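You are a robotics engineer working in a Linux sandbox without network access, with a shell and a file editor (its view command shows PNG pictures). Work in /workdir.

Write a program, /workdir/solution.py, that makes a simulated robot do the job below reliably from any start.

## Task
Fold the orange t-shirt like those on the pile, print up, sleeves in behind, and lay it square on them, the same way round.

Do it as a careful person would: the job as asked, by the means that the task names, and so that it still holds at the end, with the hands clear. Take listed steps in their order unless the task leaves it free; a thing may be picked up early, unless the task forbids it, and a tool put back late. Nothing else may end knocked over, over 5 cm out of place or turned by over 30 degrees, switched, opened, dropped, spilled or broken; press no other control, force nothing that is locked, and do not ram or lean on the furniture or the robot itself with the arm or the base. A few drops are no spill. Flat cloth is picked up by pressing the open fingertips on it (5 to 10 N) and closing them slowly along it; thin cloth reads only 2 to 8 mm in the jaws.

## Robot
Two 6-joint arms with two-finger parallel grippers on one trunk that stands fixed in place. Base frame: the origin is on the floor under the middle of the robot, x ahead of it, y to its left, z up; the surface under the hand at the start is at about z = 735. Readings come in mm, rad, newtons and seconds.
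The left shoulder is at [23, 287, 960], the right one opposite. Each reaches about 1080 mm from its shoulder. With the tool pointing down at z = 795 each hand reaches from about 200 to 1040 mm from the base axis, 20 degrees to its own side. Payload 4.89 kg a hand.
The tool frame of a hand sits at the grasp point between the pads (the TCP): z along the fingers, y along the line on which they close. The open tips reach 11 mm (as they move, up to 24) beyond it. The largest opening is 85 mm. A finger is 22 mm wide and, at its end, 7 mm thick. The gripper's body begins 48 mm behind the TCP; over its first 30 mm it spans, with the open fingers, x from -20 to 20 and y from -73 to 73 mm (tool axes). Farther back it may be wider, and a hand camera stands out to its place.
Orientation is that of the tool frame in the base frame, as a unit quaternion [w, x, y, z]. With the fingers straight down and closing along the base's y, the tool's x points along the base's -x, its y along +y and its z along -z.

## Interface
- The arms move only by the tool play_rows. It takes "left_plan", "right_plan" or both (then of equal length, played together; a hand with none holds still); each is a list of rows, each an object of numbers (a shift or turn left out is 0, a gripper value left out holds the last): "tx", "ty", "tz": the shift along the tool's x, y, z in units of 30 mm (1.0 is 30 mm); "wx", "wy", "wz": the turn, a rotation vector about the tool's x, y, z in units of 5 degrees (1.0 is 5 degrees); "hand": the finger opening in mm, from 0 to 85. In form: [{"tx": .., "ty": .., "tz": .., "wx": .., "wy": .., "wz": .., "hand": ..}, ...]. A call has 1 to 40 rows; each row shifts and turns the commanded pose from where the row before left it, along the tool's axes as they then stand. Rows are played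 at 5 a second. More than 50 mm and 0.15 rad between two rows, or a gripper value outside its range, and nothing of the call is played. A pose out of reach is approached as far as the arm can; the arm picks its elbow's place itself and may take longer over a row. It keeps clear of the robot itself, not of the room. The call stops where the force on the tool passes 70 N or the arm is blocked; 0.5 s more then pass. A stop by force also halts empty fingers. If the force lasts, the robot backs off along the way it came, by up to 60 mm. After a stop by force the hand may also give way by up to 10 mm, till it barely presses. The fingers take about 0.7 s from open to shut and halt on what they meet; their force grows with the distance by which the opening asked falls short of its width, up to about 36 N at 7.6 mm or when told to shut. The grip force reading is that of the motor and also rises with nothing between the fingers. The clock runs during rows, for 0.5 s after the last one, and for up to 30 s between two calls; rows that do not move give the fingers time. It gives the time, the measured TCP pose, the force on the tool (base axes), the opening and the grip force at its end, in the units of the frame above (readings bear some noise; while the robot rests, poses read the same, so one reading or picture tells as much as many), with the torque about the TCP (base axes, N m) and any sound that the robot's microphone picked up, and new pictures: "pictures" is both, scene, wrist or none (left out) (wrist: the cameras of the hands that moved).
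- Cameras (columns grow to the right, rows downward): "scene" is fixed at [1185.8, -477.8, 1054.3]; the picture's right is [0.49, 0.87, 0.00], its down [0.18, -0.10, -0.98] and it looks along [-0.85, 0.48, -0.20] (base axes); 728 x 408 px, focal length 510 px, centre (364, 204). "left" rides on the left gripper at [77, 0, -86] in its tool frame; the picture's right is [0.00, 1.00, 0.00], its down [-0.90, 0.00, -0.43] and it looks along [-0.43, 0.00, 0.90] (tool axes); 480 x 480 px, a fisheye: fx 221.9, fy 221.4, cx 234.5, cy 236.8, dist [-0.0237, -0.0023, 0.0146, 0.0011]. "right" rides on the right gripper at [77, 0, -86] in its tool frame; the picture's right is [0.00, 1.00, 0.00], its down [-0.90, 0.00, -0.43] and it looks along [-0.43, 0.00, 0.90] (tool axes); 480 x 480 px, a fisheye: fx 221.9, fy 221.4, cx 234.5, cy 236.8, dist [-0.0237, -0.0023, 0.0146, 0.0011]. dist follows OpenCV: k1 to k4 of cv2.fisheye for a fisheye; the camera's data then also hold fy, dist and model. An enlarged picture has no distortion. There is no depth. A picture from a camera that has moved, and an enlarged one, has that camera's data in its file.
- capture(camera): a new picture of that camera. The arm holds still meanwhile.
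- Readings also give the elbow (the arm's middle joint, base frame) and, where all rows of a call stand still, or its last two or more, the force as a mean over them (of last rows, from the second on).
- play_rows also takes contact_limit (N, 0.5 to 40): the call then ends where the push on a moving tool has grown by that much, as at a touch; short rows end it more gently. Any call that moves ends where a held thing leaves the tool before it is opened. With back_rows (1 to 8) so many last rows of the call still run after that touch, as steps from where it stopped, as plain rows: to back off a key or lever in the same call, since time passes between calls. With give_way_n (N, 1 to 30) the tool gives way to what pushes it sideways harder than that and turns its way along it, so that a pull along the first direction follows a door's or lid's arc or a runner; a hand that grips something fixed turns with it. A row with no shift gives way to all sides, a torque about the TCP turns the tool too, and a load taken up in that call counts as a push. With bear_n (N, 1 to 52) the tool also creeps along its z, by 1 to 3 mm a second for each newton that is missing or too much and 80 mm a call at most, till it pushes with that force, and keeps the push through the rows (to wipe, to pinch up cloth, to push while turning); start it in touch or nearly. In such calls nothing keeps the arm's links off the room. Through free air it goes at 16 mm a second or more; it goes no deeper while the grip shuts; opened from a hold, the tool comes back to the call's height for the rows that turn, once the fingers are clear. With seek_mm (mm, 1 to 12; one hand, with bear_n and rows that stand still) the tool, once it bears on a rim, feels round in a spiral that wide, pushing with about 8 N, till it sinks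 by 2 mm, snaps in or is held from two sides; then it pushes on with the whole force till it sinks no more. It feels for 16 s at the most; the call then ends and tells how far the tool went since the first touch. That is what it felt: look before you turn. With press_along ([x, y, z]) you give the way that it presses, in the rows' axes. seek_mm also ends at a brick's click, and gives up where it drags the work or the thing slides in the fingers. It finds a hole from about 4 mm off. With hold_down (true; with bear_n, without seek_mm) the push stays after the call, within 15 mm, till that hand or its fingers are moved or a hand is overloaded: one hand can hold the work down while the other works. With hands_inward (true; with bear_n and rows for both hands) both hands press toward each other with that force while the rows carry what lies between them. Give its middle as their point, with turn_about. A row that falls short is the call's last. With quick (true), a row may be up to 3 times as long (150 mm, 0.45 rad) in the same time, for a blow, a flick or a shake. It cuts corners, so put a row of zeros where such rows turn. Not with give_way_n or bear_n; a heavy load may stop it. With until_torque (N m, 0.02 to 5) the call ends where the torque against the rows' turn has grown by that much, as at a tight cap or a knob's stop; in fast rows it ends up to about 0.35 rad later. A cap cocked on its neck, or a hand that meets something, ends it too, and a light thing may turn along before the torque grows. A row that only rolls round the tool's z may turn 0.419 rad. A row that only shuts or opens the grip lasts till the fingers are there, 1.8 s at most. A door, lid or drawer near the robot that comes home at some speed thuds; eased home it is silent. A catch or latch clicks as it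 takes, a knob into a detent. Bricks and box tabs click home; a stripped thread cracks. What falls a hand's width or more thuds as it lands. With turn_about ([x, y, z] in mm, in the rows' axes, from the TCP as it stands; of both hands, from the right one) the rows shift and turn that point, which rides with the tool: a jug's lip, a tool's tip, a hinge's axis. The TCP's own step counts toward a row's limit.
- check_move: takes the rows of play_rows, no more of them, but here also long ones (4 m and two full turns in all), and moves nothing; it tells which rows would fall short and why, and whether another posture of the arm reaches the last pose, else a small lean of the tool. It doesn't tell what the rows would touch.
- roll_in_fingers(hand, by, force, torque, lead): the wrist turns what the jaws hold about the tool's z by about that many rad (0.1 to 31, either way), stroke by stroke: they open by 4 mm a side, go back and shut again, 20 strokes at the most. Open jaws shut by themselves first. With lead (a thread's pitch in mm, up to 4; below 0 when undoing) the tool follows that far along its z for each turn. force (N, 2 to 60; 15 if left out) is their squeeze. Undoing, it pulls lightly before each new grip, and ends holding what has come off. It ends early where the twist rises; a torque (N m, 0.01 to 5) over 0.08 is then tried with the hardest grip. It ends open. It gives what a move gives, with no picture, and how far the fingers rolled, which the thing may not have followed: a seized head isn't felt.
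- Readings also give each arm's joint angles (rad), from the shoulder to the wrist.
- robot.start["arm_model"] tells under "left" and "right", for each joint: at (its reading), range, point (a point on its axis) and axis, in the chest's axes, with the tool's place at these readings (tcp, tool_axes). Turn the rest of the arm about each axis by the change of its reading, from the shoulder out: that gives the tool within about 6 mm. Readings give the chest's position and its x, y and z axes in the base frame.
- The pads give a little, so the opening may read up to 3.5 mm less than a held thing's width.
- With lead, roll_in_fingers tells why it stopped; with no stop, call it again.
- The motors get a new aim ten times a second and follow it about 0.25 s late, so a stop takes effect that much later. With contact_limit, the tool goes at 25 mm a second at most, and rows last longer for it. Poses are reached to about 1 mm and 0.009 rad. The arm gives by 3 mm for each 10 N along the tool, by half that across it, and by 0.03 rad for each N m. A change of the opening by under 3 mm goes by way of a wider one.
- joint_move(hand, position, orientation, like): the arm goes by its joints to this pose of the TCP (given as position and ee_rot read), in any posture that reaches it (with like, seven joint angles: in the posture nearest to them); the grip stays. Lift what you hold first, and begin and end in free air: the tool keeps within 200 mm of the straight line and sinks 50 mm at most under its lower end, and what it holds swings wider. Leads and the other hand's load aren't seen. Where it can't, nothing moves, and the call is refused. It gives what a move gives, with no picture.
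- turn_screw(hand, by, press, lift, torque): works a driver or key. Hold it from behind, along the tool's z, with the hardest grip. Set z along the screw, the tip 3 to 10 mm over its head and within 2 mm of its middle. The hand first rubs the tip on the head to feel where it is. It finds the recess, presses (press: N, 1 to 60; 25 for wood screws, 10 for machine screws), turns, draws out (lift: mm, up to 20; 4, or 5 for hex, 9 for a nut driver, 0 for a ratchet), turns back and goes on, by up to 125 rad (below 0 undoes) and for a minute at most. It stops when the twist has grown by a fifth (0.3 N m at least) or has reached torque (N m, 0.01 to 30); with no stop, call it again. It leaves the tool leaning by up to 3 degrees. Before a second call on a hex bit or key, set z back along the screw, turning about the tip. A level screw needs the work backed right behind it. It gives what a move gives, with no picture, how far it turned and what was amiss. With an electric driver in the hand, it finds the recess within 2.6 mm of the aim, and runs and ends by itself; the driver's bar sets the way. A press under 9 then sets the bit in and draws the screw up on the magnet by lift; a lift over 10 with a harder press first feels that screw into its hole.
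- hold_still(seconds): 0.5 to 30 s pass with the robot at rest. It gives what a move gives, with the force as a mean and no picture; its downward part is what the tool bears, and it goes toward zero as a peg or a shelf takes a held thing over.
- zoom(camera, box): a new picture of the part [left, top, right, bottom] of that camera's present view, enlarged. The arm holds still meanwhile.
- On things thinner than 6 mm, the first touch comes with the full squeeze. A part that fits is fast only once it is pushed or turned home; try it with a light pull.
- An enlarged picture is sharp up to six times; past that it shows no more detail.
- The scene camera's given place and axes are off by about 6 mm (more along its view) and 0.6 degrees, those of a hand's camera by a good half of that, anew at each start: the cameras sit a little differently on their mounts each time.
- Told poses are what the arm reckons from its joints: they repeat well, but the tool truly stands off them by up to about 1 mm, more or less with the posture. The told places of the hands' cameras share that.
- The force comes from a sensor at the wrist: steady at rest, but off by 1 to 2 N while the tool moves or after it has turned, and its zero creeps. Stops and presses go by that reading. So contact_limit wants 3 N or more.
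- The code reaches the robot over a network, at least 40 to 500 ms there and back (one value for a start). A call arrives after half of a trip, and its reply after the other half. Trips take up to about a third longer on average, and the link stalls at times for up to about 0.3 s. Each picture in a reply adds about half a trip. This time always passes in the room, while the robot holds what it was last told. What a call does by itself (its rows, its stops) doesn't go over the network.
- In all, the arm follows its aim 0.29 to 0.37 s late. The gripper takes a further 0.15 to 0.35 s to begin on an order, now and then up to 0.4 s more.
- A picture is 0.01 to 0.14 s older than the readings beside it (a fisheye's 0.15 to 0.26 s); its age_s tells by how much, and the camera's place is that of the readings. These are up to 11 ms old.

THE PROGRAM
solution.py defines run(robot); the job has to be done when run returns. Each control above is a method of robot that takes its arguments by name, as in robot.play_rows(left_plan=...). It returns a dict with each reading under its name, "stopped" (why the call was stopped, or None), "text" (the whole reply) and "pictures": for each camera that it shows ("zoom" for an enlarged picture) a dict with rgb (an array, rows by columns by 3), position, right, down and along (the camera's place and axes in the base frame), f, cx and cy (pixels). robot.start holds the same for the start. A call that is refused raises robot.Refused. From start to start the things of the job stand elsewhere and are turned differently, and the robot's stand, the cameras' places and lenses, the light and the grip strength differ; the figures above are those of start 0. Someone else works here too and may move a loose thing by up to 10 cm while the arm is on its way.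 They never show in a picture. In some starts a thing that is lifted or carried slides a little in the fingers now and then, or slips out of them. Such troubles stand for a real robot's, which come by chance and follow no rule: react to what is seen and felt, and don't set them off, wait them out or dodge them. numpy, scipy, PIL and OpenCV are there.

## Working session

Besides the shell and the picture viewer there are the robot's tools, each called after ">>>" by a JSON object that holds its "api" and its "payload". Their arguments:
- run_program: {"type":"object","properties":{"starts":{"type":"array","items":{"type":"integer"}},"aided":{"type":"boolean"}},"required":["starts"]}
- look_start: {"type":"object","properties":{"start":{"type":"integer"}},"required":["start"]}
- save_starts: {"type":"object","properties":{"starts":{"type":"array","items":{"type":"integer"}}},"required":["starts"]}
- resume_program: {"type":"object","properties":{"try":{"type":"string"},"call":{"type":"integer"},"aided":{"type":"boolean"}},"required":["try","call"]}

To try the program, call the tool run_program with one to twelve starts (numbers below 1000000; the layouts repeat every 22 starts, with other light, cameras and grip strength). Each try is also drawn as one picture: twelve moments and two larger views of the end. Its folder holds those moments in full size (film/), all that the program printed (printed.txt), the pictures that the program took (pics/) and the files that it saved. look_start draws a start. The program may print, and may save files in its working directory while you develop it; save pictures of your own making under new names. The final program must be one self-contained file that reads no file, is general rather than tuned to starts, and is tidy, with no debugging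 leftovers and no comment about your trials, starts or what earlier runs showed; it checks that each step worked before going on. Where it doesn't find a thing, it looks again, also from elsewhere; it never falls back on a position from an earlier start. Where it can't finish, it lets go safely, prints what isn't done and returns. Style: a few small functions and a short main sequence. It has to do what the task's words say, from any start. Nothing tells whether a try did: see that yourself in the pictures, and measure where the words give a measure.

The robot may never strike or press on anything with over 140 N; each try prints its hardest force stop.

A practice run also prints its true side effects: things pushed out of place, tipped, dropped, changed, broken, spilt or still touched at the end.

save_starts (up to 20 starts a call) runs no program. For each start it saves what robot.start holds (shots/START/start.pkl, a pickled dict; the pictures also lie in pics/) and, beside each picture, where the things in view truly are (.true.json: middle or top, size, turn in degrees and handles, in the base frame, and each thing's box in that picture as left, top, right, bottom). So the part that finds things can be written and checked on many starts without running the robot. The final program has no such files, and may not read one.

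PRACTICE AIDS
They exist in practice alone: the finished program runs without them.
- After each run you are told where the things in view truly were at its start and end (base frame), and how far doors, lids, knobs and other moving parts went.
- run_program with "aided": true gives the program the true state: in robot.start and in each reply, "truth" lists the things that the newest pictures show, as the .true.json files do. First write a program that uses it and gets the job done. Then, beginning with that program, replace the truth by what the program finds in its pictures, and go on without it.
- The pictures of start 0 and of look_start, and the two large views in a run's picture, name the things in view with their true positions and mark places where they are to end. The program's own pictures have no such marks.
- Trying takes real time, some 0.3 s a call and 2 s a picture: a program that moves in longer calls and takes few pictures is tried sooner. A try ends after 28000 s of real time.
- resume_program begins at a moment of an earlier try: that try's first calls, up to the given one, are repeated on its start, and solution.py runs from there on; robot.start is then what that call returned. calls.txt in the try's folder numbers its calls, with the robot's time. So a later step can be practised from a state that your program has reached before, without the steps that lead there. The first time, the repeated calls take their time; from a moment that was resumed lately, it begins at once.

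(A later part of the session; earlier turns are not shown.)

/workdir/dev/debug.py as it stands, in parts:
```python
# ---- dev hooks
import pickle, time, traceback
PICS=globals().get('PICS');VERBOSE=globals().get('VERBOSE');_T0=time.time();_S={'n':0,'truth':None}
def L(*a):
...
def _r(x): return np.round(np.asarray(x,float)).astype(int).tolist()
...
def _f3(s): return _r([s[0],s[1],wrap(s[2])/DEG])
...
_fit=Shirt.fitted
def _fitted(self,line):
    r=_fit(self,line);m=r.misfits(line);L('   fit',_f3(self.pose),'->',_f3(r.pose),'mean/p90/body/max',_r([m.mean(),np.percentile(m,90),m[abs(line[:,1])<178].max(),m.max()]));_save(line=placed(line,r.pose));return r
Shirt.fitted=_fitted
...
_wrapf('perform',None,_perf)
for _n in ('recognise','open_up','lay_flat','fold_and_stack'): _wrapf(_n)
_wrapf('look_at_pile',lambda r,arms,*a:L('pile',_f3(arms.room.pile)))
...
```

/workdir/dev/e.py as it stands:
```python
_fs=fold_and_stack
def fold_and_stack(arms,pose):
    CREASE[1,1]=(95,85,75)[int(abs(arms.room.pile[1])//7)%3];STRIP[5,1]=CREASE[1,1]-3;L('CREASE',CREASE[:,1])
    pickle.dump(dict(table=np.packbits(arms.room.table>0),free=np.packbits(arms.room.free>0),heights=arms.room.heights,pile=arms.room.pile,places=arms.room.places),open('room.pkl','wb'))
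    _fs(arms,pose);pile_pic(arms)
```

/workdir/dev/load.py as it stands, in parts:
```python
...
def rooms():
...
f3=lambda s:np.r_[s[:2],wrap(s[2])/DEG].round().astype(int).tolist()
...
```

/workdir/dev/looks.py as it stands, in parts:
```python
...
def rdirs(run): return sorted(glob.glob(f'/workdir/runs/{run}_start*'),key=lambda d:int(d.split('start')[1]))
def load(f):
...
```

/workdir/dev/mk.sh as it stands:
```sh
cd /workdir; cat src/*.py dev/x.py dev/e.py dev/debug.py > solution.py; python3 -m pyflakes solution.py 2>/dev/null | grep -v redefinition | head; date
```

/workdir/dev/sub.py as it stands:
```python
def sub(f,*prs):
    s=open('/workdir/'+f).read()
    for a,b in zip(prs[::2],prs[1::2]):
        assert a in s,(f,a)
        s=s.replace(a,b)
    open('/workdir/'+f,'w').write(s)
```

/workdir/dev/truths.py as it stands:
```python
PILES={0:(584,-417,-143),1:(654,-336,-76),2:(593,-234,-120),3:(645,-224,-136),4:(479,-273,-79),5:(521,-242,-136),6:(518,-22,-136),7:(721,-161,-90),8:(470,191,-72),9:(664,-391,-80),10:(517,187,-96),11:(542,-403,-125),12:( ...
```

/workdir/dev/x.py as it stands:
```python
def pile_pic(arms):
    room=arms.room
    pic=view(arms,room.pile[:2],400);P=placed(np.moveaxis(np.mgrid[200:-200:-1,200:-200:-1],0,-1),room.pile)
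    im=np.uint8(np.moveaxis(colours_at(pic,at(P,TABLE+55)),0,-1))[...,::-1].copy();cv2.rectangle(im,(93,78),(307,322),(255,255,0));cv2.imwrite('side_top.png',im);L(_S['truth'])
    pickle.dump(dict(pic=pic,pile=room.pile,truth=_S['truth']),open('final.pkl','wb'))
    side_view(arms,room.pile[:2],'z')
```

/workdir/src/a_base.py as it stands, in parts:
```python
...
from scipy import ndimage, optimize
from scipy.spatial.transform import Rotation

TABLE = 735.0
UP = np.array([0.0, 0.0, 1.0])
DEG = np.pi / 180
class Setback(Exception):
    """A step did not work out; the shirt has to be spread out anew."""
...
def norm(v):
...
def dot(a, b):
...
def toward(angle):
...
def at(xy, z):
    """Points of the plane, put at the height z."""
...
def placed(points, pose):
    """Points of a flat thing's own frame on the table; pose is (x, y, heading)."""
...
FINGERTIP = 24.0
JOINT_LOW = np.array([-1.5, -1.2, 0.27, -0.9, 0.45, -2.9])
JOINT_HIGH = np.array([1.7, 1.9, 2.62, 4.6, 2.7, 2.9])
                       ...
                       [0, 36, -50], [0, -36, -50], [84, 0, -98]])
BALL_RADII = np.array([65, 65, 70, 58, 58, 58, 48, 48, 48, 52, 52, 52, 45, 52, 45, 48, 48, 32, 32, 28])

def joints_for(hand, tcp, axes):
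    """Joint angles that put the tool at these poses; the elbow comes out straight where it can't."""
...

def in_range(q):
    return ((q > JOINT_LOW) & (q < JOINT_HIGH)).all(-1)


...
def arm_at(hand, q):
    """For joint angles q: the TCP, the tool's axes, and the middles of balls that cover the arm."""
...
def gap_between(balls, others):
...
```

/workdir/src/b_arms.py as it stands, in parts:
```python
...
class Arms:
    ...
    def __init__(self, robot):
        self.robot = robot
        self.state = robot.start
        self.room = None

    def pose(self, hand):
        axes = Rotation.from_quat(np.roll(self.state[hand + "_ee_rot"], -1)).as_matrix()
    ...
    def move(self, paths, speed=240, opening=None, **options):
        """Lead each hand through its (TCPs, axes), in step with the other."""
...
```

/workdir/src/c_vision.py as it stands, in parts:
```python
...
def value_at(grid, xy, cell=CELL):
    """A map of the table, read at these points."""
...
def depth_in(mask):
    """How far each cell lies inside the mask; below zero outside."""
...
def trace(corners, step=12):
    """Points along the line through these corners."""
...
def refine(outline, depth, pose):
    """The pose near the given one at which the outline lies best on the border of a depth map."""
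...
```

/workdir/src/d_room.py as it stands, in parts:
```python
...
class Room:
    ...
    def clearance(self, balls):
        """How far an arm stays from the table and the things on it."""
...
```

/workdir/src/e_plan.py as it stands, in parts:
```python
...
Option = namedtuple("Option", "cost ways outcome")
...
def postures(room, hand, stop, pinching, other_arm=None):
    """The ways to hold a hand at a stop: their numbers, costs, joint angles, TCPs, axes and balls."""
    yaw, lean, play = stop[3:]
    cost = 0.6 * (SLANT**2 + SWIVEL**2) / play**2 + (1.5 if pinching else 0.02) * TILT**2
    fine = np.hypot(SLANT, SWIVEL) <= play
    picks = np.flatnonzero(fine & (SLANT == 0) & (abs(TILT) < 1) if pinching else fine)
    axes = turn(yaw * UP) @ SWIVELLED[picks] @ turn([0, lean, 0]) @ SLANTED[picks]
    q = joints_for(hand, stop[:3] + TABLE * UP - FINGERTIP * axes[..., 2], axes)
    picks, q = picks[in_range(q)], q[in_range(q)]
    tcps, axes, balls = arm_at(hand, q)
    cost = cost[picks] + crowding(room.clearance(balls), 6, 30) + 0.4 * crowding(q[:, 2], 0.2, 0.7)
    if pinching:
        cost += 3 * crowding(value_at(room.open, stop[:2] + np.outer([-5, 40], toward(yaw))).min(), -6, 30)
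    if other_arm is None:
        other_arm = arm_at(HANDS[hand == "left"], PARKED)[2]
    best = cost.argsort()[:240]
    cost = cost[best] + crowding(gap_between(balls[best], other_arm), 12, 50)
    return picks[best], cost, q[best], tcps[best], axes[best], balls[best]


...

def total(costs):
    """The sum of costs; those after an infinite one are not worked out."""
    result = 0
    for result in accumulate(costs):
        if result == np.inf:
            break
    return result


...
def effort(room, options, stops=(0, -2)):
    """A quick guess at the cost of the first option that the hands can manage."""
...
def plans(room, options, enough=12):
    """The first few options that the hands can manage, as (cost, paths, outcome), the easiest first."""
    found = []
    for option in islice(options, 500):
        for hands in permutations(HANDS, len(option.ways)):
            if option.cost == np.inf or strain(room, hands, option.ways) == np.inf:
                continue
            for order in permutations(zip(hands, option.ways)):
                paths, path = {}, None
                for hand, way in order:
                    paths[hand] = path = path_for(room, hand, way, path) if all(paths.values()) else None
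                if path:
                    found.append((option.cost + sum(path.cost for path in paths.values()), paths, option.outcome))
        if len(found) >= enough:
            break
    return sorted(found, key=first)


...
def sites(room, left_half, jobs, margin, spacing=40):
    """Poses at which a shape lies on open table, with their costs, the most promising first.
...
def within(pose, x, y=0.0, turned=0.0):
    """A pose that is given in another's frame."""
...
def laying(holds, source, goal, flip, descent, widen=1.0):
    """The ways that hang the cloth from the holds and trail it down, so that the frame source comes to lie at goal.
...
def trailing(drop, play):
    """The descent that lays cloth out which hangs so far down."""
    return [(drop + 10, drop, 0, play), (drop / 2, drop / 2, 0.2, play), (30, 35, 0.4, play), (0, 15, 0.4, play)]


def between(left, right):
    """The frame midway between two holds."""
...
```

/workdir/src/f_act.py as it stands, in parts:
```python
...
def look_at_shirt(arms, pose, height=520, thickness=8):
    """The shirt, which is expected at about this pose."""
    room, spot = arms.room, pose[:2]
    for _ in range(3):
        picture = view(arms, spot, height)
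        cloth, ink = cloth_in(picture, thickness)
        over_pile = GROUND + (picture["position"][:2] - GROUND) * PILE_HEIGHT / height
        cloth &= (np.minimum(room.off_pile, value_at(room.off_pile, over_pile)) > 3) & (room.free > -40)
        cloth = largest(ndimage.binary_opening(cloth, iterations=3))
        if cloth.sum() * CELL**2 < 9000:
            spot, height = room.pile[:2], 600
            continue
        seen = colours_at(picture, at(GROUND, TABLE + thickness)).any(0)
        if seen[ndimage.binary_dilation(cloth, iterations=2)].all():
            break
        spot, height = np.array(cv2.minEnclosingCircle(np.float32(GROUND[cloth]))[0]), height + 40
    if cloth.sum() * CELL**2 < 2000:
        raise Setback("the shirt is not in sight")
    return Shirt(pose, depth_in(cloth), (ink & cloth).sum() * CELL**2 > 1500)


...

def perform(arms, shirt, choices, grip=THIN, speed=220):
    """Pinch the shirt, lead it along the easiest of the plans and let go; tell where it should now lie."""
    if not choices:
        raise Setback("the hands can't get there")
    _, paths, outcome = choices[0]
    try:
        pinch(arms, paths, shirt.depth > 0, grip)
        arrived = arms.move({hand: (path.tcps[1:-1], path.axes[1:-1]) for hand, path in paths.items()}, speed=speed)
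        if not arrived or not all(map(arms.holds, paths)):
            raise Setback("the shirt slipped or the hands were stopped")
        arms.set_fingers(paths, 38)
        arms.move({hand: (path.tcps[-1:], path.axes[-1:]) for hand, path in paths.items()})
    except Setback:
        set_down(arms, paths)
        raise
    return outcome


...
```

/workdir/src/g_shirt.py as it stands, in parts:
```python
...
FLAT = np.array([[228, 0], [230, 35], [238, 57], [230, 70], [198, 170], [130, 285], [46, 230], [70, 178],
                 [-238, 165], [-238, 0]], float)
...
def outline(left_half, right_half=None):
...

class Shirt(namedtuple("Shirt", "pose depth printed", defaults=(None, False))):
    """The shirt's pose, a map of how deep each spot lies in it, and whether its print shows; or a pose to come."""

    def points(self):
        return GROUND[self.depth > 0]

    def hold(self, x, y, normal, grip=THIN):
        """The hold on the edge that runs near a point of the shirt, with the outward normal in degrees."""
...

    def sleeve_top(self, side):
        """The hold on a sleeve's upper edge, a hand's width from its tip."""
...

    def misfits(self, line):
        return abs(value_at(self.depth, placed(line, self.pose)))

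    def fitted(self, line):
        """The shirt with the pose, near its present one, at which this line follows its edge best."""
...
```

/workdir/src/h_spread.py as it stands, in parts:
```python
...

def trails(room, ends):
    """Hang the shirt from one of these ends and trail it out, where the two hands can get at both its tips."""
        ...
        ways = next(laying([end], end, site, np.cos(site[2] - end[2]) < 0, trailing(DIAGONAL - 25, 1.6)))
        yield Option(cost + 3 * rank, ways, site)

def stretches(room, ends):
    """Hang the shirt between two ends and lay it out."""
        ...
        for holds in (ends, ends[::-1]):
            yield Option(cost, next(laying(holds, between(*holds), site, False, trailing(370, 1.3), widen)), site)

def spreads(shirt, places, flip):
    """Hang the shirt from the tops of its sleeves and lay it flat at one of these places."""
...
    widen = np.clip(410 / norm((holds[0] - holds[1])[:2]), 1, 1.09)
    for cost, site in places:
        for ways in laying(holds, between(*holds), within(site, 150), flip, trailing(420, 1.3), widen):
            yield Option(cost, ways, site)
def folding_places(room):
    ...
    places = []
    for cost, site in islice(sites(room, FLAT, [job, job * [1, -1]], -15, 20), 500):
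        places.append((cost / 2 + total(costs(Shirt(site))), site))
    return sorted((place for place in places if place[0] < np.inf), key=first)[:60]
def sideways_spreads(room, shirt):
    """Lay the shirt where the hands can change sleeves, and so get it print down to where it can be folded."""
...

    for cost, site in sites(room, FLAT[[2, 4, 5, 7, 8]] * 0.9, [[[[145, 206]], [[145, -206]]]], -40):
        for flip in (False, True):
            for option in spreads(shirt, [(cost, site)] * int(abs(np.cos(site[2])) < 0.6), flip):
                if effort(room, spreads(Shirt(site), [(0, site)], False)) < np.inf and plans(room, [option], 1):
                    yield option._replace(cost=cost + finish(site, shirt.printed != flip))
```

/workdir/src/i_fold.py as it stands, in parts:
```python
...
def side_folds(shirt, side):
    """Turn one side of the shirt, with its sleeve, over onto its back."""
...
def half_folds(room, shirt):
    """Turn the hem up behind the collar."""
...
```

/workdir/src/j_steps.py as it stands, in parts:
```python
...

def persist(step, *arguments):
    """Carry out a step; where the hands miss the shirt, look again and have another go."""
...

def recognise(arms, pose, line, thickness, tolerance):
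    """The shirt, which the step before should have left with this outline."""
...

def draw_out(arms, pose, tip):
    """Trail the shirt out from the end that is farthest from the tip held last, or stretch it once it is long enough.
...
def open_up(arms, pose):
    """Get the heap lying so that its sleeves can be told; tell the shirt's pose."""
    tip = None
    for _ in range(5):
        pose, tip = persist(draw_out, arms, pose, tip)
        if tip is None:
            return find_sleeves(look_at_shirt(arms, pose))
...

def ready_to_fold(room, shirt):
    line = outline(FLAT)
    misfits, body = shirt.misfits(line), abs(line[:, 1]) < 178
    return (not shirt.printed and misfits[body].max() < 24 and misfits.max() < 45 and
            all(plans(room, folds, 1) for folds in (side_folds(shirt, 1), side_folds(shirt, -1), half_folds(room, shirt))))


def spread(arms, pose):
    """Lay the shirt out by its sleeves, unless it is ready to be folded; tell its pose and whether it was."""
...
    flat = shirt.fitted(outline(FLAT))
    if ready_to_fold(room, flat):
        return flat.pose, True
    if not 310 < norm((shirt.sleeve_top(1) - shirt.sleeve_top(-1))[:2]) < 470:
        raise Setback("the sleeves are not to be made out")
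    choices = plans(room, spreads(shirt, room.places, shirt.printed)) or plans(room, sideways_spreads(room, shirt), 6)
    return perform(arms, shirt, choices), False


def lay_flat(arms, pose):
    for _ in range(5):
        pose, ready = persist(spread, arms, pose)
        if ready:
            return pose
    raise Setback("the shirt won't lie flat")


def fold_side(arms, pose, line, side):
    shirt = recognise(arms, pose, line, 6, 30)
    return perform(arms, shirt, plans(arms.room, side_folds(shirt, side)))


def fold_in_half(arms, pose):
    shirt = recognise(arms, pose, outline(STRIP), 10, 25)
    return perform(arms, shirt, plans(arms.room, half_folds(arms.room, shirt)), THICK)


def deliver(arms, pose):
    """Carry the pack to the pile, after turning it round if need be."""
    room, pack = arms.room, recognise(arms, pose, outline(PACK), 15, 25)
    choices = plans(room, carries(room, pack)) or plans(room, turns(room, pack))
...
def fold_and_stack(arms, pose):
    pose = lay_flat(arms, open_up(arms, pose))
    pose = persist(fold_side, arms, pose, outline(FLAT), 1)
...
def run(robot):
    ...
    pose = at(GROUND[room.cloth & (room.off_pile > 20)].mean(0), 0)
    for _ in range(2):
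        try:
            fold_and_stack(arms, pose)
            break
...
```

View /workdir/v/a.png

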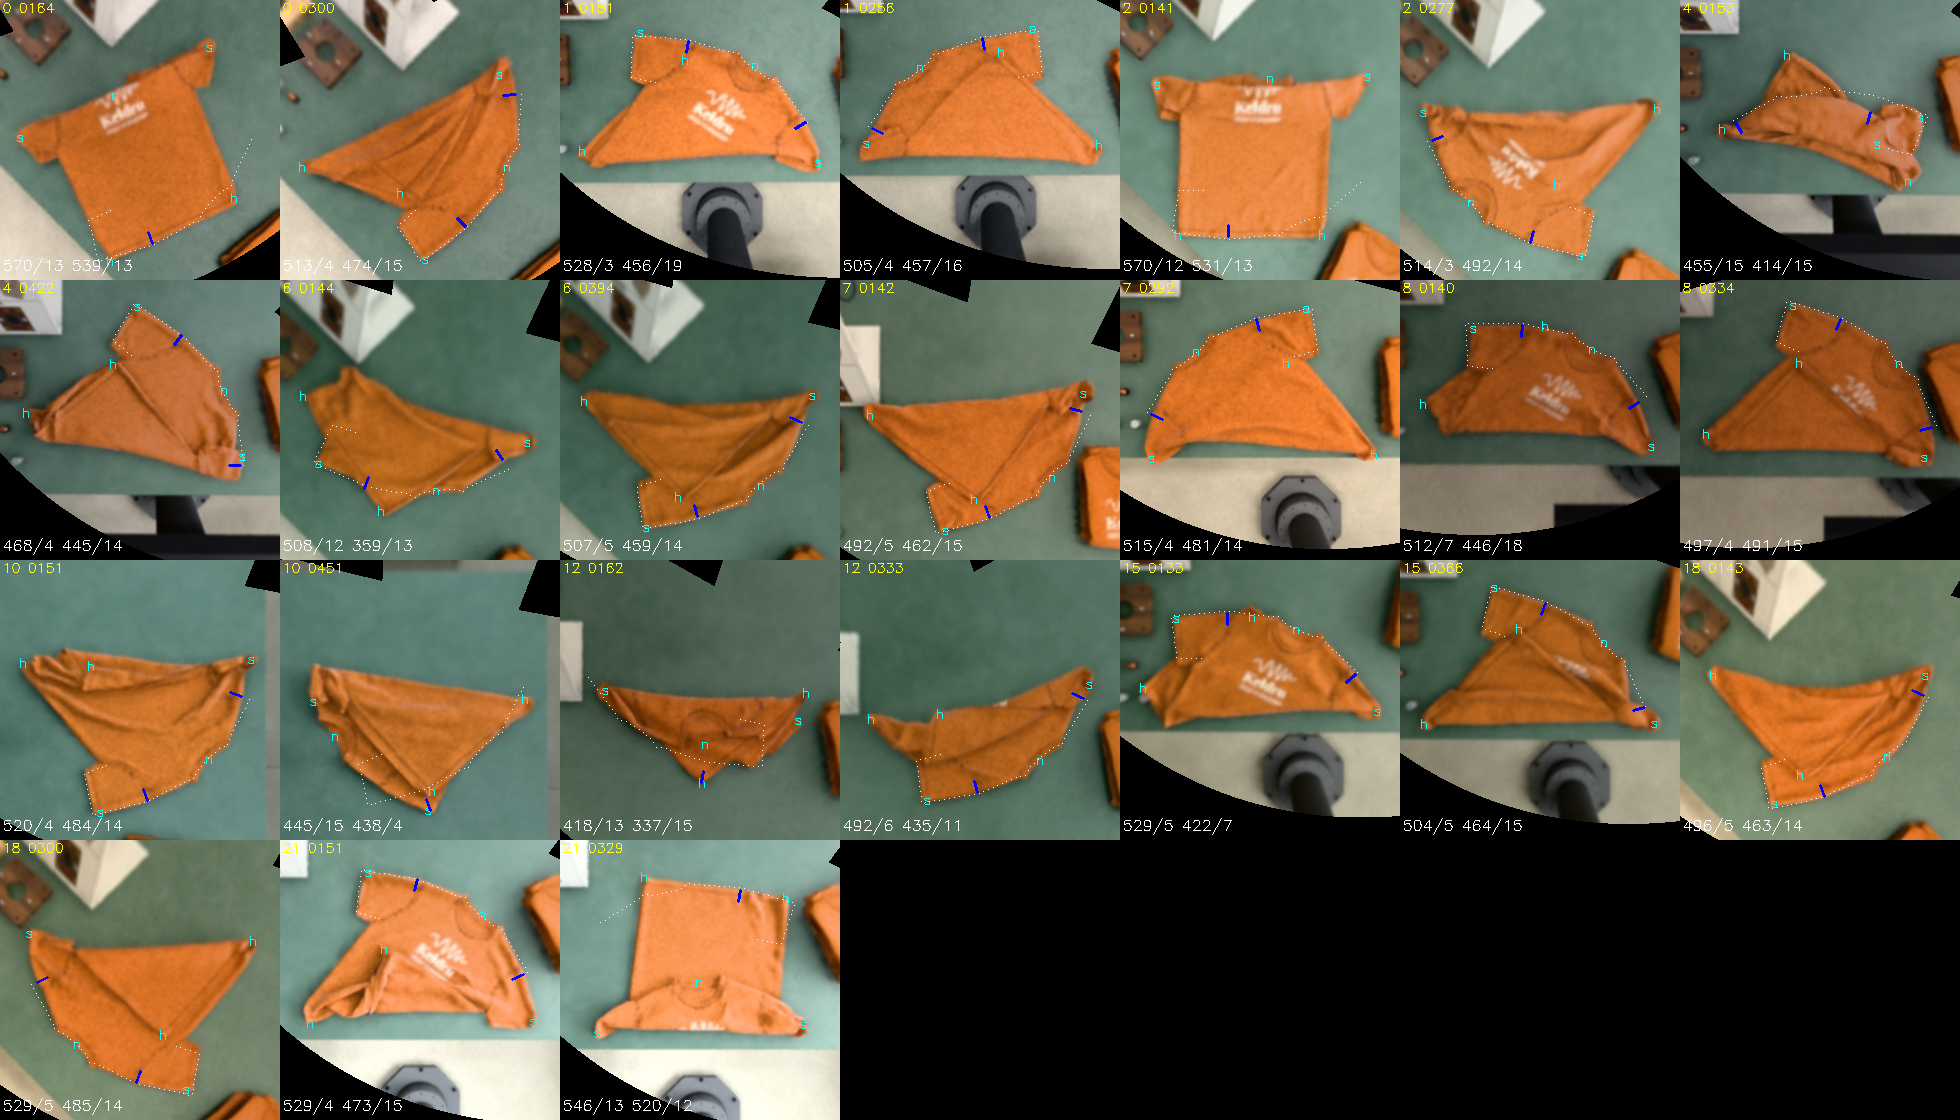

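```bash
cd /workdir; python3 - <<'E'
exec(open('/workdir/dev/sub.py').read())
def cut(f,a,b,new=''):
    s=open(f).read();i=s.index(a);j=s.index(b,i) if b else len(s);open(f,'w').write(s[:i]+new+s[j:])
open('dev/sub.py','a').write('''def cut(f,a,b,new=''):
    f='/workdir/'+f;s=open(f).read();i=s.index(a);j=s.index(b,i) if b else len(s);open(f,'w').write(s[:i]+new+s[j:])
''')
cut('src/g_shirt.py','    def sleeve_top','    def misfits')
cut('src/g_shirt.py','    def fitted',None,'''    def misfit(self, line):
        return np.minimum(self.misfits(line), 30).mean()

    def fitted(self, line, guesses=()):
        """The shirt with the pose, near its present one or a guess, at which this line follows its edge best."""
        guesses = [self.pose, *self.pose + at(70 * toward(np.arange(6) * np.pi / 3), 0), *guesses]
        return min((self._replace(pose=refine(line, self.depth, pose)) for pose in guesses),
                   key=lambda fit: fit.misfit(line))


def find_shoulders(shirt):
    """The shirt with its true pose if its whole body shows, or its shoulders and one sleeve; else None."""
    fits = [(shirt.fitted(BODY), BODY)]
    if fits[0][0].misfit(BODY) < 8 and fits[0][0].misfit(BODY[BODY[:, 0] > 190]) < 15:
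        return fits[0][0]
    tips = cv2.approxPolyDP(cv2.convexHull(np.float32(shirt.points())), 12, True)[:, 0]
    fits = []
    for side in (1, -1):
        line = trace(np.concatenate([FLAT[7::-1], FLAT[:5] * [1, -1]]) * [1, side])
        guesses = [within(np.r_[tip, between(*[tip, other][::side])[2]], *FLAT[5] * [-1, -side])
                   for tip, other in permutations(tips, 2) if norm(tip - other) > 420]
        fit = shirt.fitted(line, guesses)
        fits.append((fit.misfit(line), fit))
    misfit, fit = min(fits, key=first)
    return fit if misfit < 8 else None


''')
sub('src/g_shirt.py','''class Shirt(''','''BODY = outline(FLAT)[abs(outline(FLAT)[:, 1]) < 176]


class Shirt(''')
sub('src/f_act.py','CELL**2 > 1500)','CELL**2 > 400)')
sub('src/a_base.py','52, 52, 52, 45, 52,','52, 52, 52, 55, 52,')
sub('src/e_plan.py','''    q = joints_for(hand, stop[:3] + TABLE * UP - FINGERTIP * axes[..., 2], axes)
    picks, q = picks[in_range(q)], q[in_range(q)]
''','''    tcps = stop[:3] + TABLE * UP - FINGERTIP * axes[..., 2]
    q = joints_for(hand, tcps, axes)
    fine = in_range(q) & (not pinching or in_range(joints_for(hand, tcps + at(14 * toward(yaw), 10), axes)))
    picks, q = picks[fine], q[fine]
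''','other_arm), 12, 50)','other_arm), 18, 70)',
'''                if path:
                    found''','''                if path and all_clear(room, paths):
                    found''',
'''def total(costs):''','''def all_clear(room, paths):
    """Whether the arms keep off each other and the room between the stops, too."""
    arms = []
    for hand, path in paths.items():
        stops = np.arange(len(path.way))
        marks = np.linspace(0, stops[-1], 5 * len(stops))
        axes = Slerp(stops, Rotation.from_matrix(path.axes))(marks).as_matrix()
        q = joints_for(hand, np.column_stack([np.interp(marks, stops, column) for column in path.tcps.T]), axes)
        arms.append(arm_at(hand, q)[2])
        if not in_range(q, 0.12).all() or room.clearance(arms[-1]).min() < 0:
            return False
    return len(arms) < 2 or gap_between(*arms).min() > 14


def total(costs):''',
'[(drop + 10, drop, 0, play), (drop / 2, drop / 2, 0.2, play), (30, 35, 0.4, play), (0, 15, 0.4, play)]','[(drop + 35, drop, 0, play), (drop / 2 + 15, drop / 2, 0.2, play), (22, 50, 0.4, play), (0, 15, 0.4, play)]')
sub('src/a_base.py','import Rotation','import Rotation, Slerp','''def in_range(q):
    return ((q > JOINT_LOW) & (q < JOINT_HIGH))''','''def in_range(q, leeway=0):
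    return ((q > JOINT_LOW - leeway) & (q < JOINT_HIGH + leeway))''')
sub('src/h_spread.py','''    """Hang the shirt from the tops of its sleeves and lay it flat at one of these places."""
    holds = [shirt.sleeve_top(1), shirt.sleeve_top(-1)]
    widen = np.clip(410 / norm((holds[0] - holds[1])[:2]), 1, 1.09)
''','''    """Hang the shirt from its shoulders and lay it flat at one of these places."""
    holds, flat = ([s.hold(230 - 0.32 * (HOLD[0] - 70), side * HOLD[0], side * 25) for side in (1, -1)] for s in (shirt, Shirt(np.zeros(3))))
    widen = np.clip((2 * flat[0][1] + HOLD[1]) / norm((holds[0] - holds[1])[:2]), 1, 1.09)
''','within(site, 150), flip, trailing(420, 1.3)','within(site, flat[0][0]), flip, trailing(430, 1.3)','def trails(','HOLD = [160, 10]\n\n\ndef trails(',
'sites(room, FLAT, [job, job * [1, -1]], -15, 20), 500','sites(room, [*FLAT[:6], [15, 245], *FLAT[7:]], [job, job * [1, -1]], -15, 20), 300','cost / 2 + total','cost + total',
'[[[[145, 206]], [[145, -206]]]], -40','[[[[180, 150]], [[180, -150]]]], -60',
'''if effort(room, spreads(Shirt(site), [(0, site)], False)) < np.inf''','''if effort(room, spreads(Shirt(site), [(0, site)], False)) < np.inf''')
sub('src/f_act.py','''    _, paths, outcome = choices[0]
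''','''    _, paths, outcome = choices[2 * arms.misses % len(choices)]
''','''        arrived = arms.move({hand: (path.tcps[1:-1], path.axes[1:-1]) for hand, path in paths.items()}, speed=speed)
        if not arrived or not all(map(arms.holds, paths)):
''','''        if not lead(arms, paths, speed) or not all(map(arms.holds, paths)):
''','def perform(','''def lead(arms, paths, speed):
    """Take the hands along their paths, going on from the next stop where an arm falls short; tell if they arrived."""
    stop = 1
    for _ in range(3):
        if arms.move({hand: (path.tcps[stop:-1], path.axes[stop:-1]) for hand, path in paths.items()}, speed=speed):
            return True
        gaps = sum(norm(path.tcps[stop:-1] - arms.pose(hand)[0]) for hand, path in paths.items())
        if arms.state["stopped"] or gaps.argmin() == len(gaps) - 1:
            return gaps[-1] < 40
        stop += 1 + gaps.argmin()
    return False


def perform(''')
sub('src/b_arms.py','        self.room = None\n','        self.room = None\n        self.misses = 0\n')
cut('src/j_steps.py','def persist','def recognise','''def persist(step, arms, *arguments):
    """Carry out a step; where the hands miss the shirt, look again and have another go."""
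    for arms.misses in range(4):
        try:
            return step(arms, *arguments)
        except Miss as miss:
            print("Looking again:", miss)
    raise Setback("the hands keep missing the shirt")


''')
cut('src/j_steps.py','def draw_out','def fold_side','''def ready_to_fold(room, shirt):
    if shirt.printed or np.percentile(shirt.misfits(BODY), 95) > 16 or shirt.misfits(outline(FLAT)).max() > 70:
        return False
    return all(plans(room, folds, 1) for folds in (side_folds(shirt, 1), side_folds(shirt, -1), half_folds(room, shirt)))


def unfold(arms, pose, done):
    """Do what brings the shirt nearer to lying flat, given what has been done; tell its pose and what that was."""
    room, shirt = arms.room, look_at_shirt(arms, pose, 500, 5)
    known = find_shoulders(shirt)
    if known and ready_to_fold(room, known):
        return known.pose, None
    if known and done[-3:] != ["spread"] * 3:
        choices = plans(room, spreads(known, room.places, known.printed))
        choices = choices or plans(room, sideways_spreads(room, known), 6)
        if choices:
            return perform(arms, known, choices), "spread"
    ends = shirt.ends(shirt.points().mean(0))
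    if done[-1:] == ["trail"]:
        ends.sort(key=lambda end: -dot(end[:2], toward(pose[2])))
    if done[-1:] == ["trail"] or (shirt.depth.max() > 156 and done[-2:] != ["stretch"] * 2):
        for near in ends[:1 if done[-1:] == ["trail"] else 3]:
            far = shirt.ends(near)[0]
            choices = plans(room, stretches(room, [near, far])) if norm((far - near)[:2]) > 440 else []
            if choices:
                return perform(arms, shirt, choices), "stretch"
        ends = shirt.ends(ends[0])
    return perform(arms, shirt, plans(room, trails(room, ends))), "trail"


def lay_flat(arms, pose):
    """Get the shirt lying flat and print down where the hands can fold it."""
    done = []
    while len(done) < 20:
        pose, deed = persist(unfold, arms, pose, done)
        if not deed:
            return pose
        done.append(deed)
    raise Setback("the shirt won't lie flat")


''')
sub('src/j_steps.py','lay_flat(arms, open_up(arms, pose))','lay_flat(arms, pose)','for _ in range(2):\n        try:\n            fold_and','for _ in range(5):\n        try:\n            fold_and')
sub('src/h_spread.py','3 * rank, ways, site)','3 * rank, ways, within(site, -240))','''            yield Option(cost, next(laying(holds, between(*holds), site, False, trailing(370, 1.3), widen)), site)''','''            ways = next(laying(holds, between(*holds), site, False, trailing(360, 1.3), widen))
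            yield Option(cost, ways, within(site, -150))''')
sub('dev/debug.py',"def _fitted(self,line):\n    r=_fit(self,line);m=r.misfits(line);L(","def _fitted(self,line,*g):\n    r=_fit(self,line,*g);m=r.misfits(line)\n    if r.misfit(line)>9 and sys._getframe(1).f_code.co_name=='find_shoulders': return r\n    L(","import pickle,","import sys, pickle,","'open_up',","","_f3(self.pose),'->',_f3(r.pose),'mean/p90/body/max',_r([m.mean(),np.percentile(m,90),m[abs(line[:,1])<178].max(),m.max()])","_f3(r.pose),'mean/90/95/max',_r([r.misfit(line),*np.percentile(m,[90,95,100])]),_r(r.misfits(outline(FLAT)).max()) if line is BODY else ''")
E
cat > /tmp/g3.py <<'E'
__name__='x';exec(open('/workdir/dev/looks.py').read())
for D in rdirs(sys.argv[1]):
    o=[]
    for f in sorted(glob.glob(D+'/look*.pkl')):
        d=load(f);sh=Shirt(d['pose'],depth_in(d['cloth']));k=find_shoulders(sh)
        if k and d['truth']: o.append(f"{f[-8:-4]}:{norm(placed([228,0],k.pose)-d['truth']['neck'][:2]):.0f}"+(f"(p95 {np.percentile(k.misfits(BODY),95):.0f})" if k.misfit(BODY)<8 else '')+(f"i{d['ink'].sum()}" if d['ink'].sum() else ''))
    print(D[-7:],*o)
E
python3 /tmp/g3.py 039;  sh dev/par.sh /tmp/f1.py | sed 's/{.*}//'
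```

```text
_start0 0090:148 0124:127i90 0213:15 0227:15 0300:5 0304:5
_start1 0151:12i829 0154:9i777 0189:12i704 0256:11 0259:10 0297:3 0333:4 0369:7 0405:17
_start2 0076:98 0106:47i809 0188:10 0203:11 0277:4i640 0279:2i648
_start4 0089:128 0118:304i56 0236:63 0272:30 0309:37i1 0346:40 0422:9 0425:10
_start6 0081:109 0186:89 0223:108 0259:125 0296:129 0331:129 0394:8 0396:8 0453:10(p95 21) 0491:2(p95 17) 0528:24 0565:25
_start7 0103:230i1 0142:6 0145:7 0204:14(p95 14) 0221:17(p95 15) 0292:11 0296:12 0332:1(p95 22) 0367:10(p95 18) 0403:12(p95 20) 0439:10(p95 21)
_start8 0078:107 0105:212i396 0140:1i573 0143:2i606 0298:127i379 0334:1i342 0337:1i323 0524:33
start10 0083:55 0151:2 0154:3 0204:3(p95 16) 0251:5(p95 14) 0295:9(p95 18) 0338:6(p95 20) 0381:46 0451:4 0454:5
start12 0089:194i204 0126:58i269 0273:107 0302:108i289 0333:10 0341:17 0377:24 0432:27 0493:52
start15 0070:100 0098:119i12 0133:7i758 0136:5i736 0335:125 0366:9i166 0369:7i162 0404:20i572
start18 0079:189 0143:2 0146:1 0214:95i413 0235:96i427 0267:107 0300:22 0303:23
start21 0088:74 0117:11 0151:4i767 0155:2i762 0290:107i213 0374:12 0416:10 0456:10 0499:8
0 35 [(12, [870, -130, 6])]  [8 8 8] 14s
1 60 [(2, [730, 10, 12])]  [8 8 8] 19s
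2 11 [(17, [890, 10, 0])]  [8 8 8] 9s
3 17 [(14, [850, 30, -24])]  [8 8 8] 7s
4 60 [(2, [550, 70, 156])]  [8 8 8] 24s
5 60 [(7, [870, -10, 0])]  [8 8 8] 12s
6 14 [(8, [810, 150, 102])]  [8 3 7] 14s
7 32 [(12, [850, 130, -6])]  [8 8 8] 5s
8 0 []  [0 0 0] 16s
9 60 [(5, [730, -50, 12])]  [8 8 8] 21s
10 1 [(19, [830, 270, 90])]  [8 3 5] 10s
11 27 [(10, [850, -130, 0])]  [8 8 8] 15s
12 60 [(6, [830, 30, 12])]  [8 8 8] 10s
13 60 [(6, [830, 50, 6])]  [8 8 8] 14s
14 30 [(11, [810, 70, -18])]  [8 8 8] 12s
15 39 [(11, [770, 130, 12])]  [8 5 6] 8s
16 60 [(10, [830, 70, -18])]  [8 8 8] 13s
17 60 [(7, [850, 10, 6])]  [8 8 8] 12s
18 31 [(15, [890, 110, -18])]  [7 5 8] 18s
19 24 [(17, [870, -70, 12])]  [8 8 8] 11s
20 60 [(0, [530, 70, 174])]  [8 8 8] 26s
21 47 [(10, [830, 50, 6])]  [8 5 8] 11s
```

```bash
cd /workdir; python3 - <<'E'
exec(open('/workdir/dev/sub.py').read())
sub('src/g_shirt.py','return fit if misfit < 8 else None','return fit if misfit < 7.5 and value_at(fit.depth, placed([120, 0], fit.pose)) > 85 else None',
'''    fits = [(shirt.fitted(BODY), BODY)]
    if fits[0][0].misfit(BODY) < 8 and fits[0][0].misfit(BODY[BODY[:, 0] > 190]) < 15:
        return fits[0][0]
''','''    fit = shirt.fitted(BODY)
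    if fit.misfit(BODY) < 8 and fit.misfit(BODY[BODY[:, 0] > 190]) < 15:
        return fit
''')
sub('src/j_steps.py','known = find_shoulders(shirt)','known = done[-1:] != ["trail"] and find_shoulders(shirt)')
E
cat > /tmp/f2.py <<'E'
exec(open('/workdir/dev/load.py').read());R=rooms();out={}
for s in map(int,sys.argv[1:]):
    room=R[s];job = np.array([[[90, 228], [90, -8]], [[-155, 141], [-155, 40]]])
    S=list(sites(room, [*FLAT[:6], [15, 245], *FLAT[7:]], [job, job * [1, -1]], -15, 20));print(s,len(S),f3(room.pile))
    for a in (0,45,90,-90):
      for i,(c,site) in [(i,x) for i,x in enumerate(S) if np.cos(x[1][2]-a*DEG)>.92][:4]:
        sh=Shirt(site)
        print('  ',i,round(c,1),f3(site),[float(round(effort(room,g,k),1)) for g,k in ((side_folds(sh, 1),(0,-2)), (side_folds(sh, -1),(0,-2)),(half_folds(room, sh),(0,-2)), (spreads(sh,[(0,site)], False),[-2]),(spreads(sh,[(0,site)], False),[0]))])
E
python3 /tmp/f2.py 8 10; python3 /tmp/g3.py 039 | grep -o ' [0-9]*:\([5-9][0-9]\|[0-9][0-9][0-9]\)' | tr -d '\n'
```

```text
8 1059 [473, 188, 16]
   13 3.4 [870, 250, 18] [0.7, 1.7, 3.5, inf, inf]
   15 3.4 [850, 310, 18] [0.5, 0.6, 4.3, inf, inf]
   16 3.4 [850, 290, 18] [0.7, 0.7, 5.2, inf, inf]
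   17 3.4 [870, 270, 18] [0.3, 1.6, 3.2, inf, inf]
   4 3.2 [530, 610, 66] [1.8, 0.9, inf, inf, inf]
   5 3.2 [570, 590, 66] [1.0, 1.3, inf, inf, inf]
   7 3.2 [550, 590, 66] [1.2, 1.6, inf, inf, inf]
   8 3.3 [510, 610, 66] [4.1, 2.0, inf, inf, inf]
   0 2.7 [530, 590, 72] [1.0, 1.4, inf, inf, inf]
   1 2.8 [510, 610, 72] [2.6, 0.6, inf, inf, inf]
   2 3.1 [530, 590, 78] [1.0, 0.7, inf, inf, inf]
   3 3.2 [550, 590, 72] [0.7, 1.0, inf, inf, inf]
   971 5.9 [550, 550, -108] [1.6, 4.9, inf, inf, inf]
10 449 [520, 185, -7]
   168 5.4 [910, 230, 0] [1.6, 1.7, 4.2, inf, inf]
   187 5.5 [930, 230, 0] [inf, 2.6, 3.1, inf, inf]
   191 5.5 [930, 230, 6] [1.2, 4.0, 3.4, inf, inf]
   195 5.5 [910, 230, 6] [3.3, 2.5, 6.2, inf, inf]
   7 3.7 [610, 570, 66] [1.7, 0.9, inf, inf, inf]
   10 3.8 [610, 570, 60] [3.1, 2.3, inf, inf, inf]
   11 3.8 [610, 550, 66] [1.5, 2.0, inf, inf, inf]
   13 3.8 [630, 550, 66] [0.2, 1.7, inf, inf, inf]
   0 3.2 [610, 550, 78] [1.5, 1.1, 8.4, inf, inf]
   1 3.2 [590, 570, 72] [3.8, 0.9, inf, inf, inf]
   2 3.4 [590, 550, 72] [3.9, 2.0, inf, inf, inf]
   3 3.4 [610, 550, 72] [0.6, 1.5, inf, inf, inf]
 0236:63 0186:89 0223:108 0259:125 0296:129 0331:129 0493:52 0267:107
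```

```bash
cd /workdir; python3 - <<'E'
exec(open('/workdir/dev/sub.py').read())
sub('src/h_spread.py','''    job = np.array([[[90, 228], [90, -8]], [[-155, 141], [-155, 40]]])
''','''    side = np.array([[[90, 228], [90, -8]], [[-155, 141], [-155, 40]]])
    jobs = [side, side * [1, -1], [[[180, 150]] * 2, [[180, -150]] * 2], [[[-211, 66], [-20, 66]], [[-211, -66], [-20, -66]]]]
''','[job, job * [1, -1]], -15','jobs, -25')
E
export OMP_NUM_THREADS=1; python3 /tmp/f1.py 8 10 2 & python3 /tmp/f1.py 6 7 15 21; wait
```

```text
8 16 [(11, [750, 310, 96])] {90: (11, 16)} [8 8 8] 3s
10 6 [(14, [810, 250, 90])] {90: (14, 6)} [8 8 8] 1s
6 59 [(8, [790, 150, 102])] {-90: (13, 6), -45: (17, 2), 0: (13, 24), 90: (8, 27)} [8 8 7] 12s
2 20 [(20, [870, 10, -6])] {-45: (27, 1), 0: (20, 17), 90: (23, 1), 135: (21, 1)} [8 8 8] 4s
7 40 [(14, [830, 110, -6])] {0: (14, 35), 90: (23, 5)} [8 7 7] 5s
15 60 [(12, [790, 90, 18])] {-180: (13, 3), 0: (12, 16), 45: (15, 16), 90: (16, 18), 180: (13, 7)} [8 5 8] 15s
21 60 [(11, [830, 50, 6])] {-180: (12, 10), -45: (19, 1), 0: (11, 35), 45: (16, 8), 180: (15, 6)} [8 5 8] 10s
```

```bash
cd /workdir; cat >> dev/e.py <<'E'
_un=unfold
def unfold(arms,pose,done):
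    HOLD[0]=(140,160,178)[(int(arms.room.pile[0]//9)+done.count('spread'))%3];L('HOLD',HOLD[0]) if done[-1:] in (['spread'],['stretch']) else 0
    return _un(arms,pose,done)
LIMIT=1500
E
sh dev/mk.sh
```

```text
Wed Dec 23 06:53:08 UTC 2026
```

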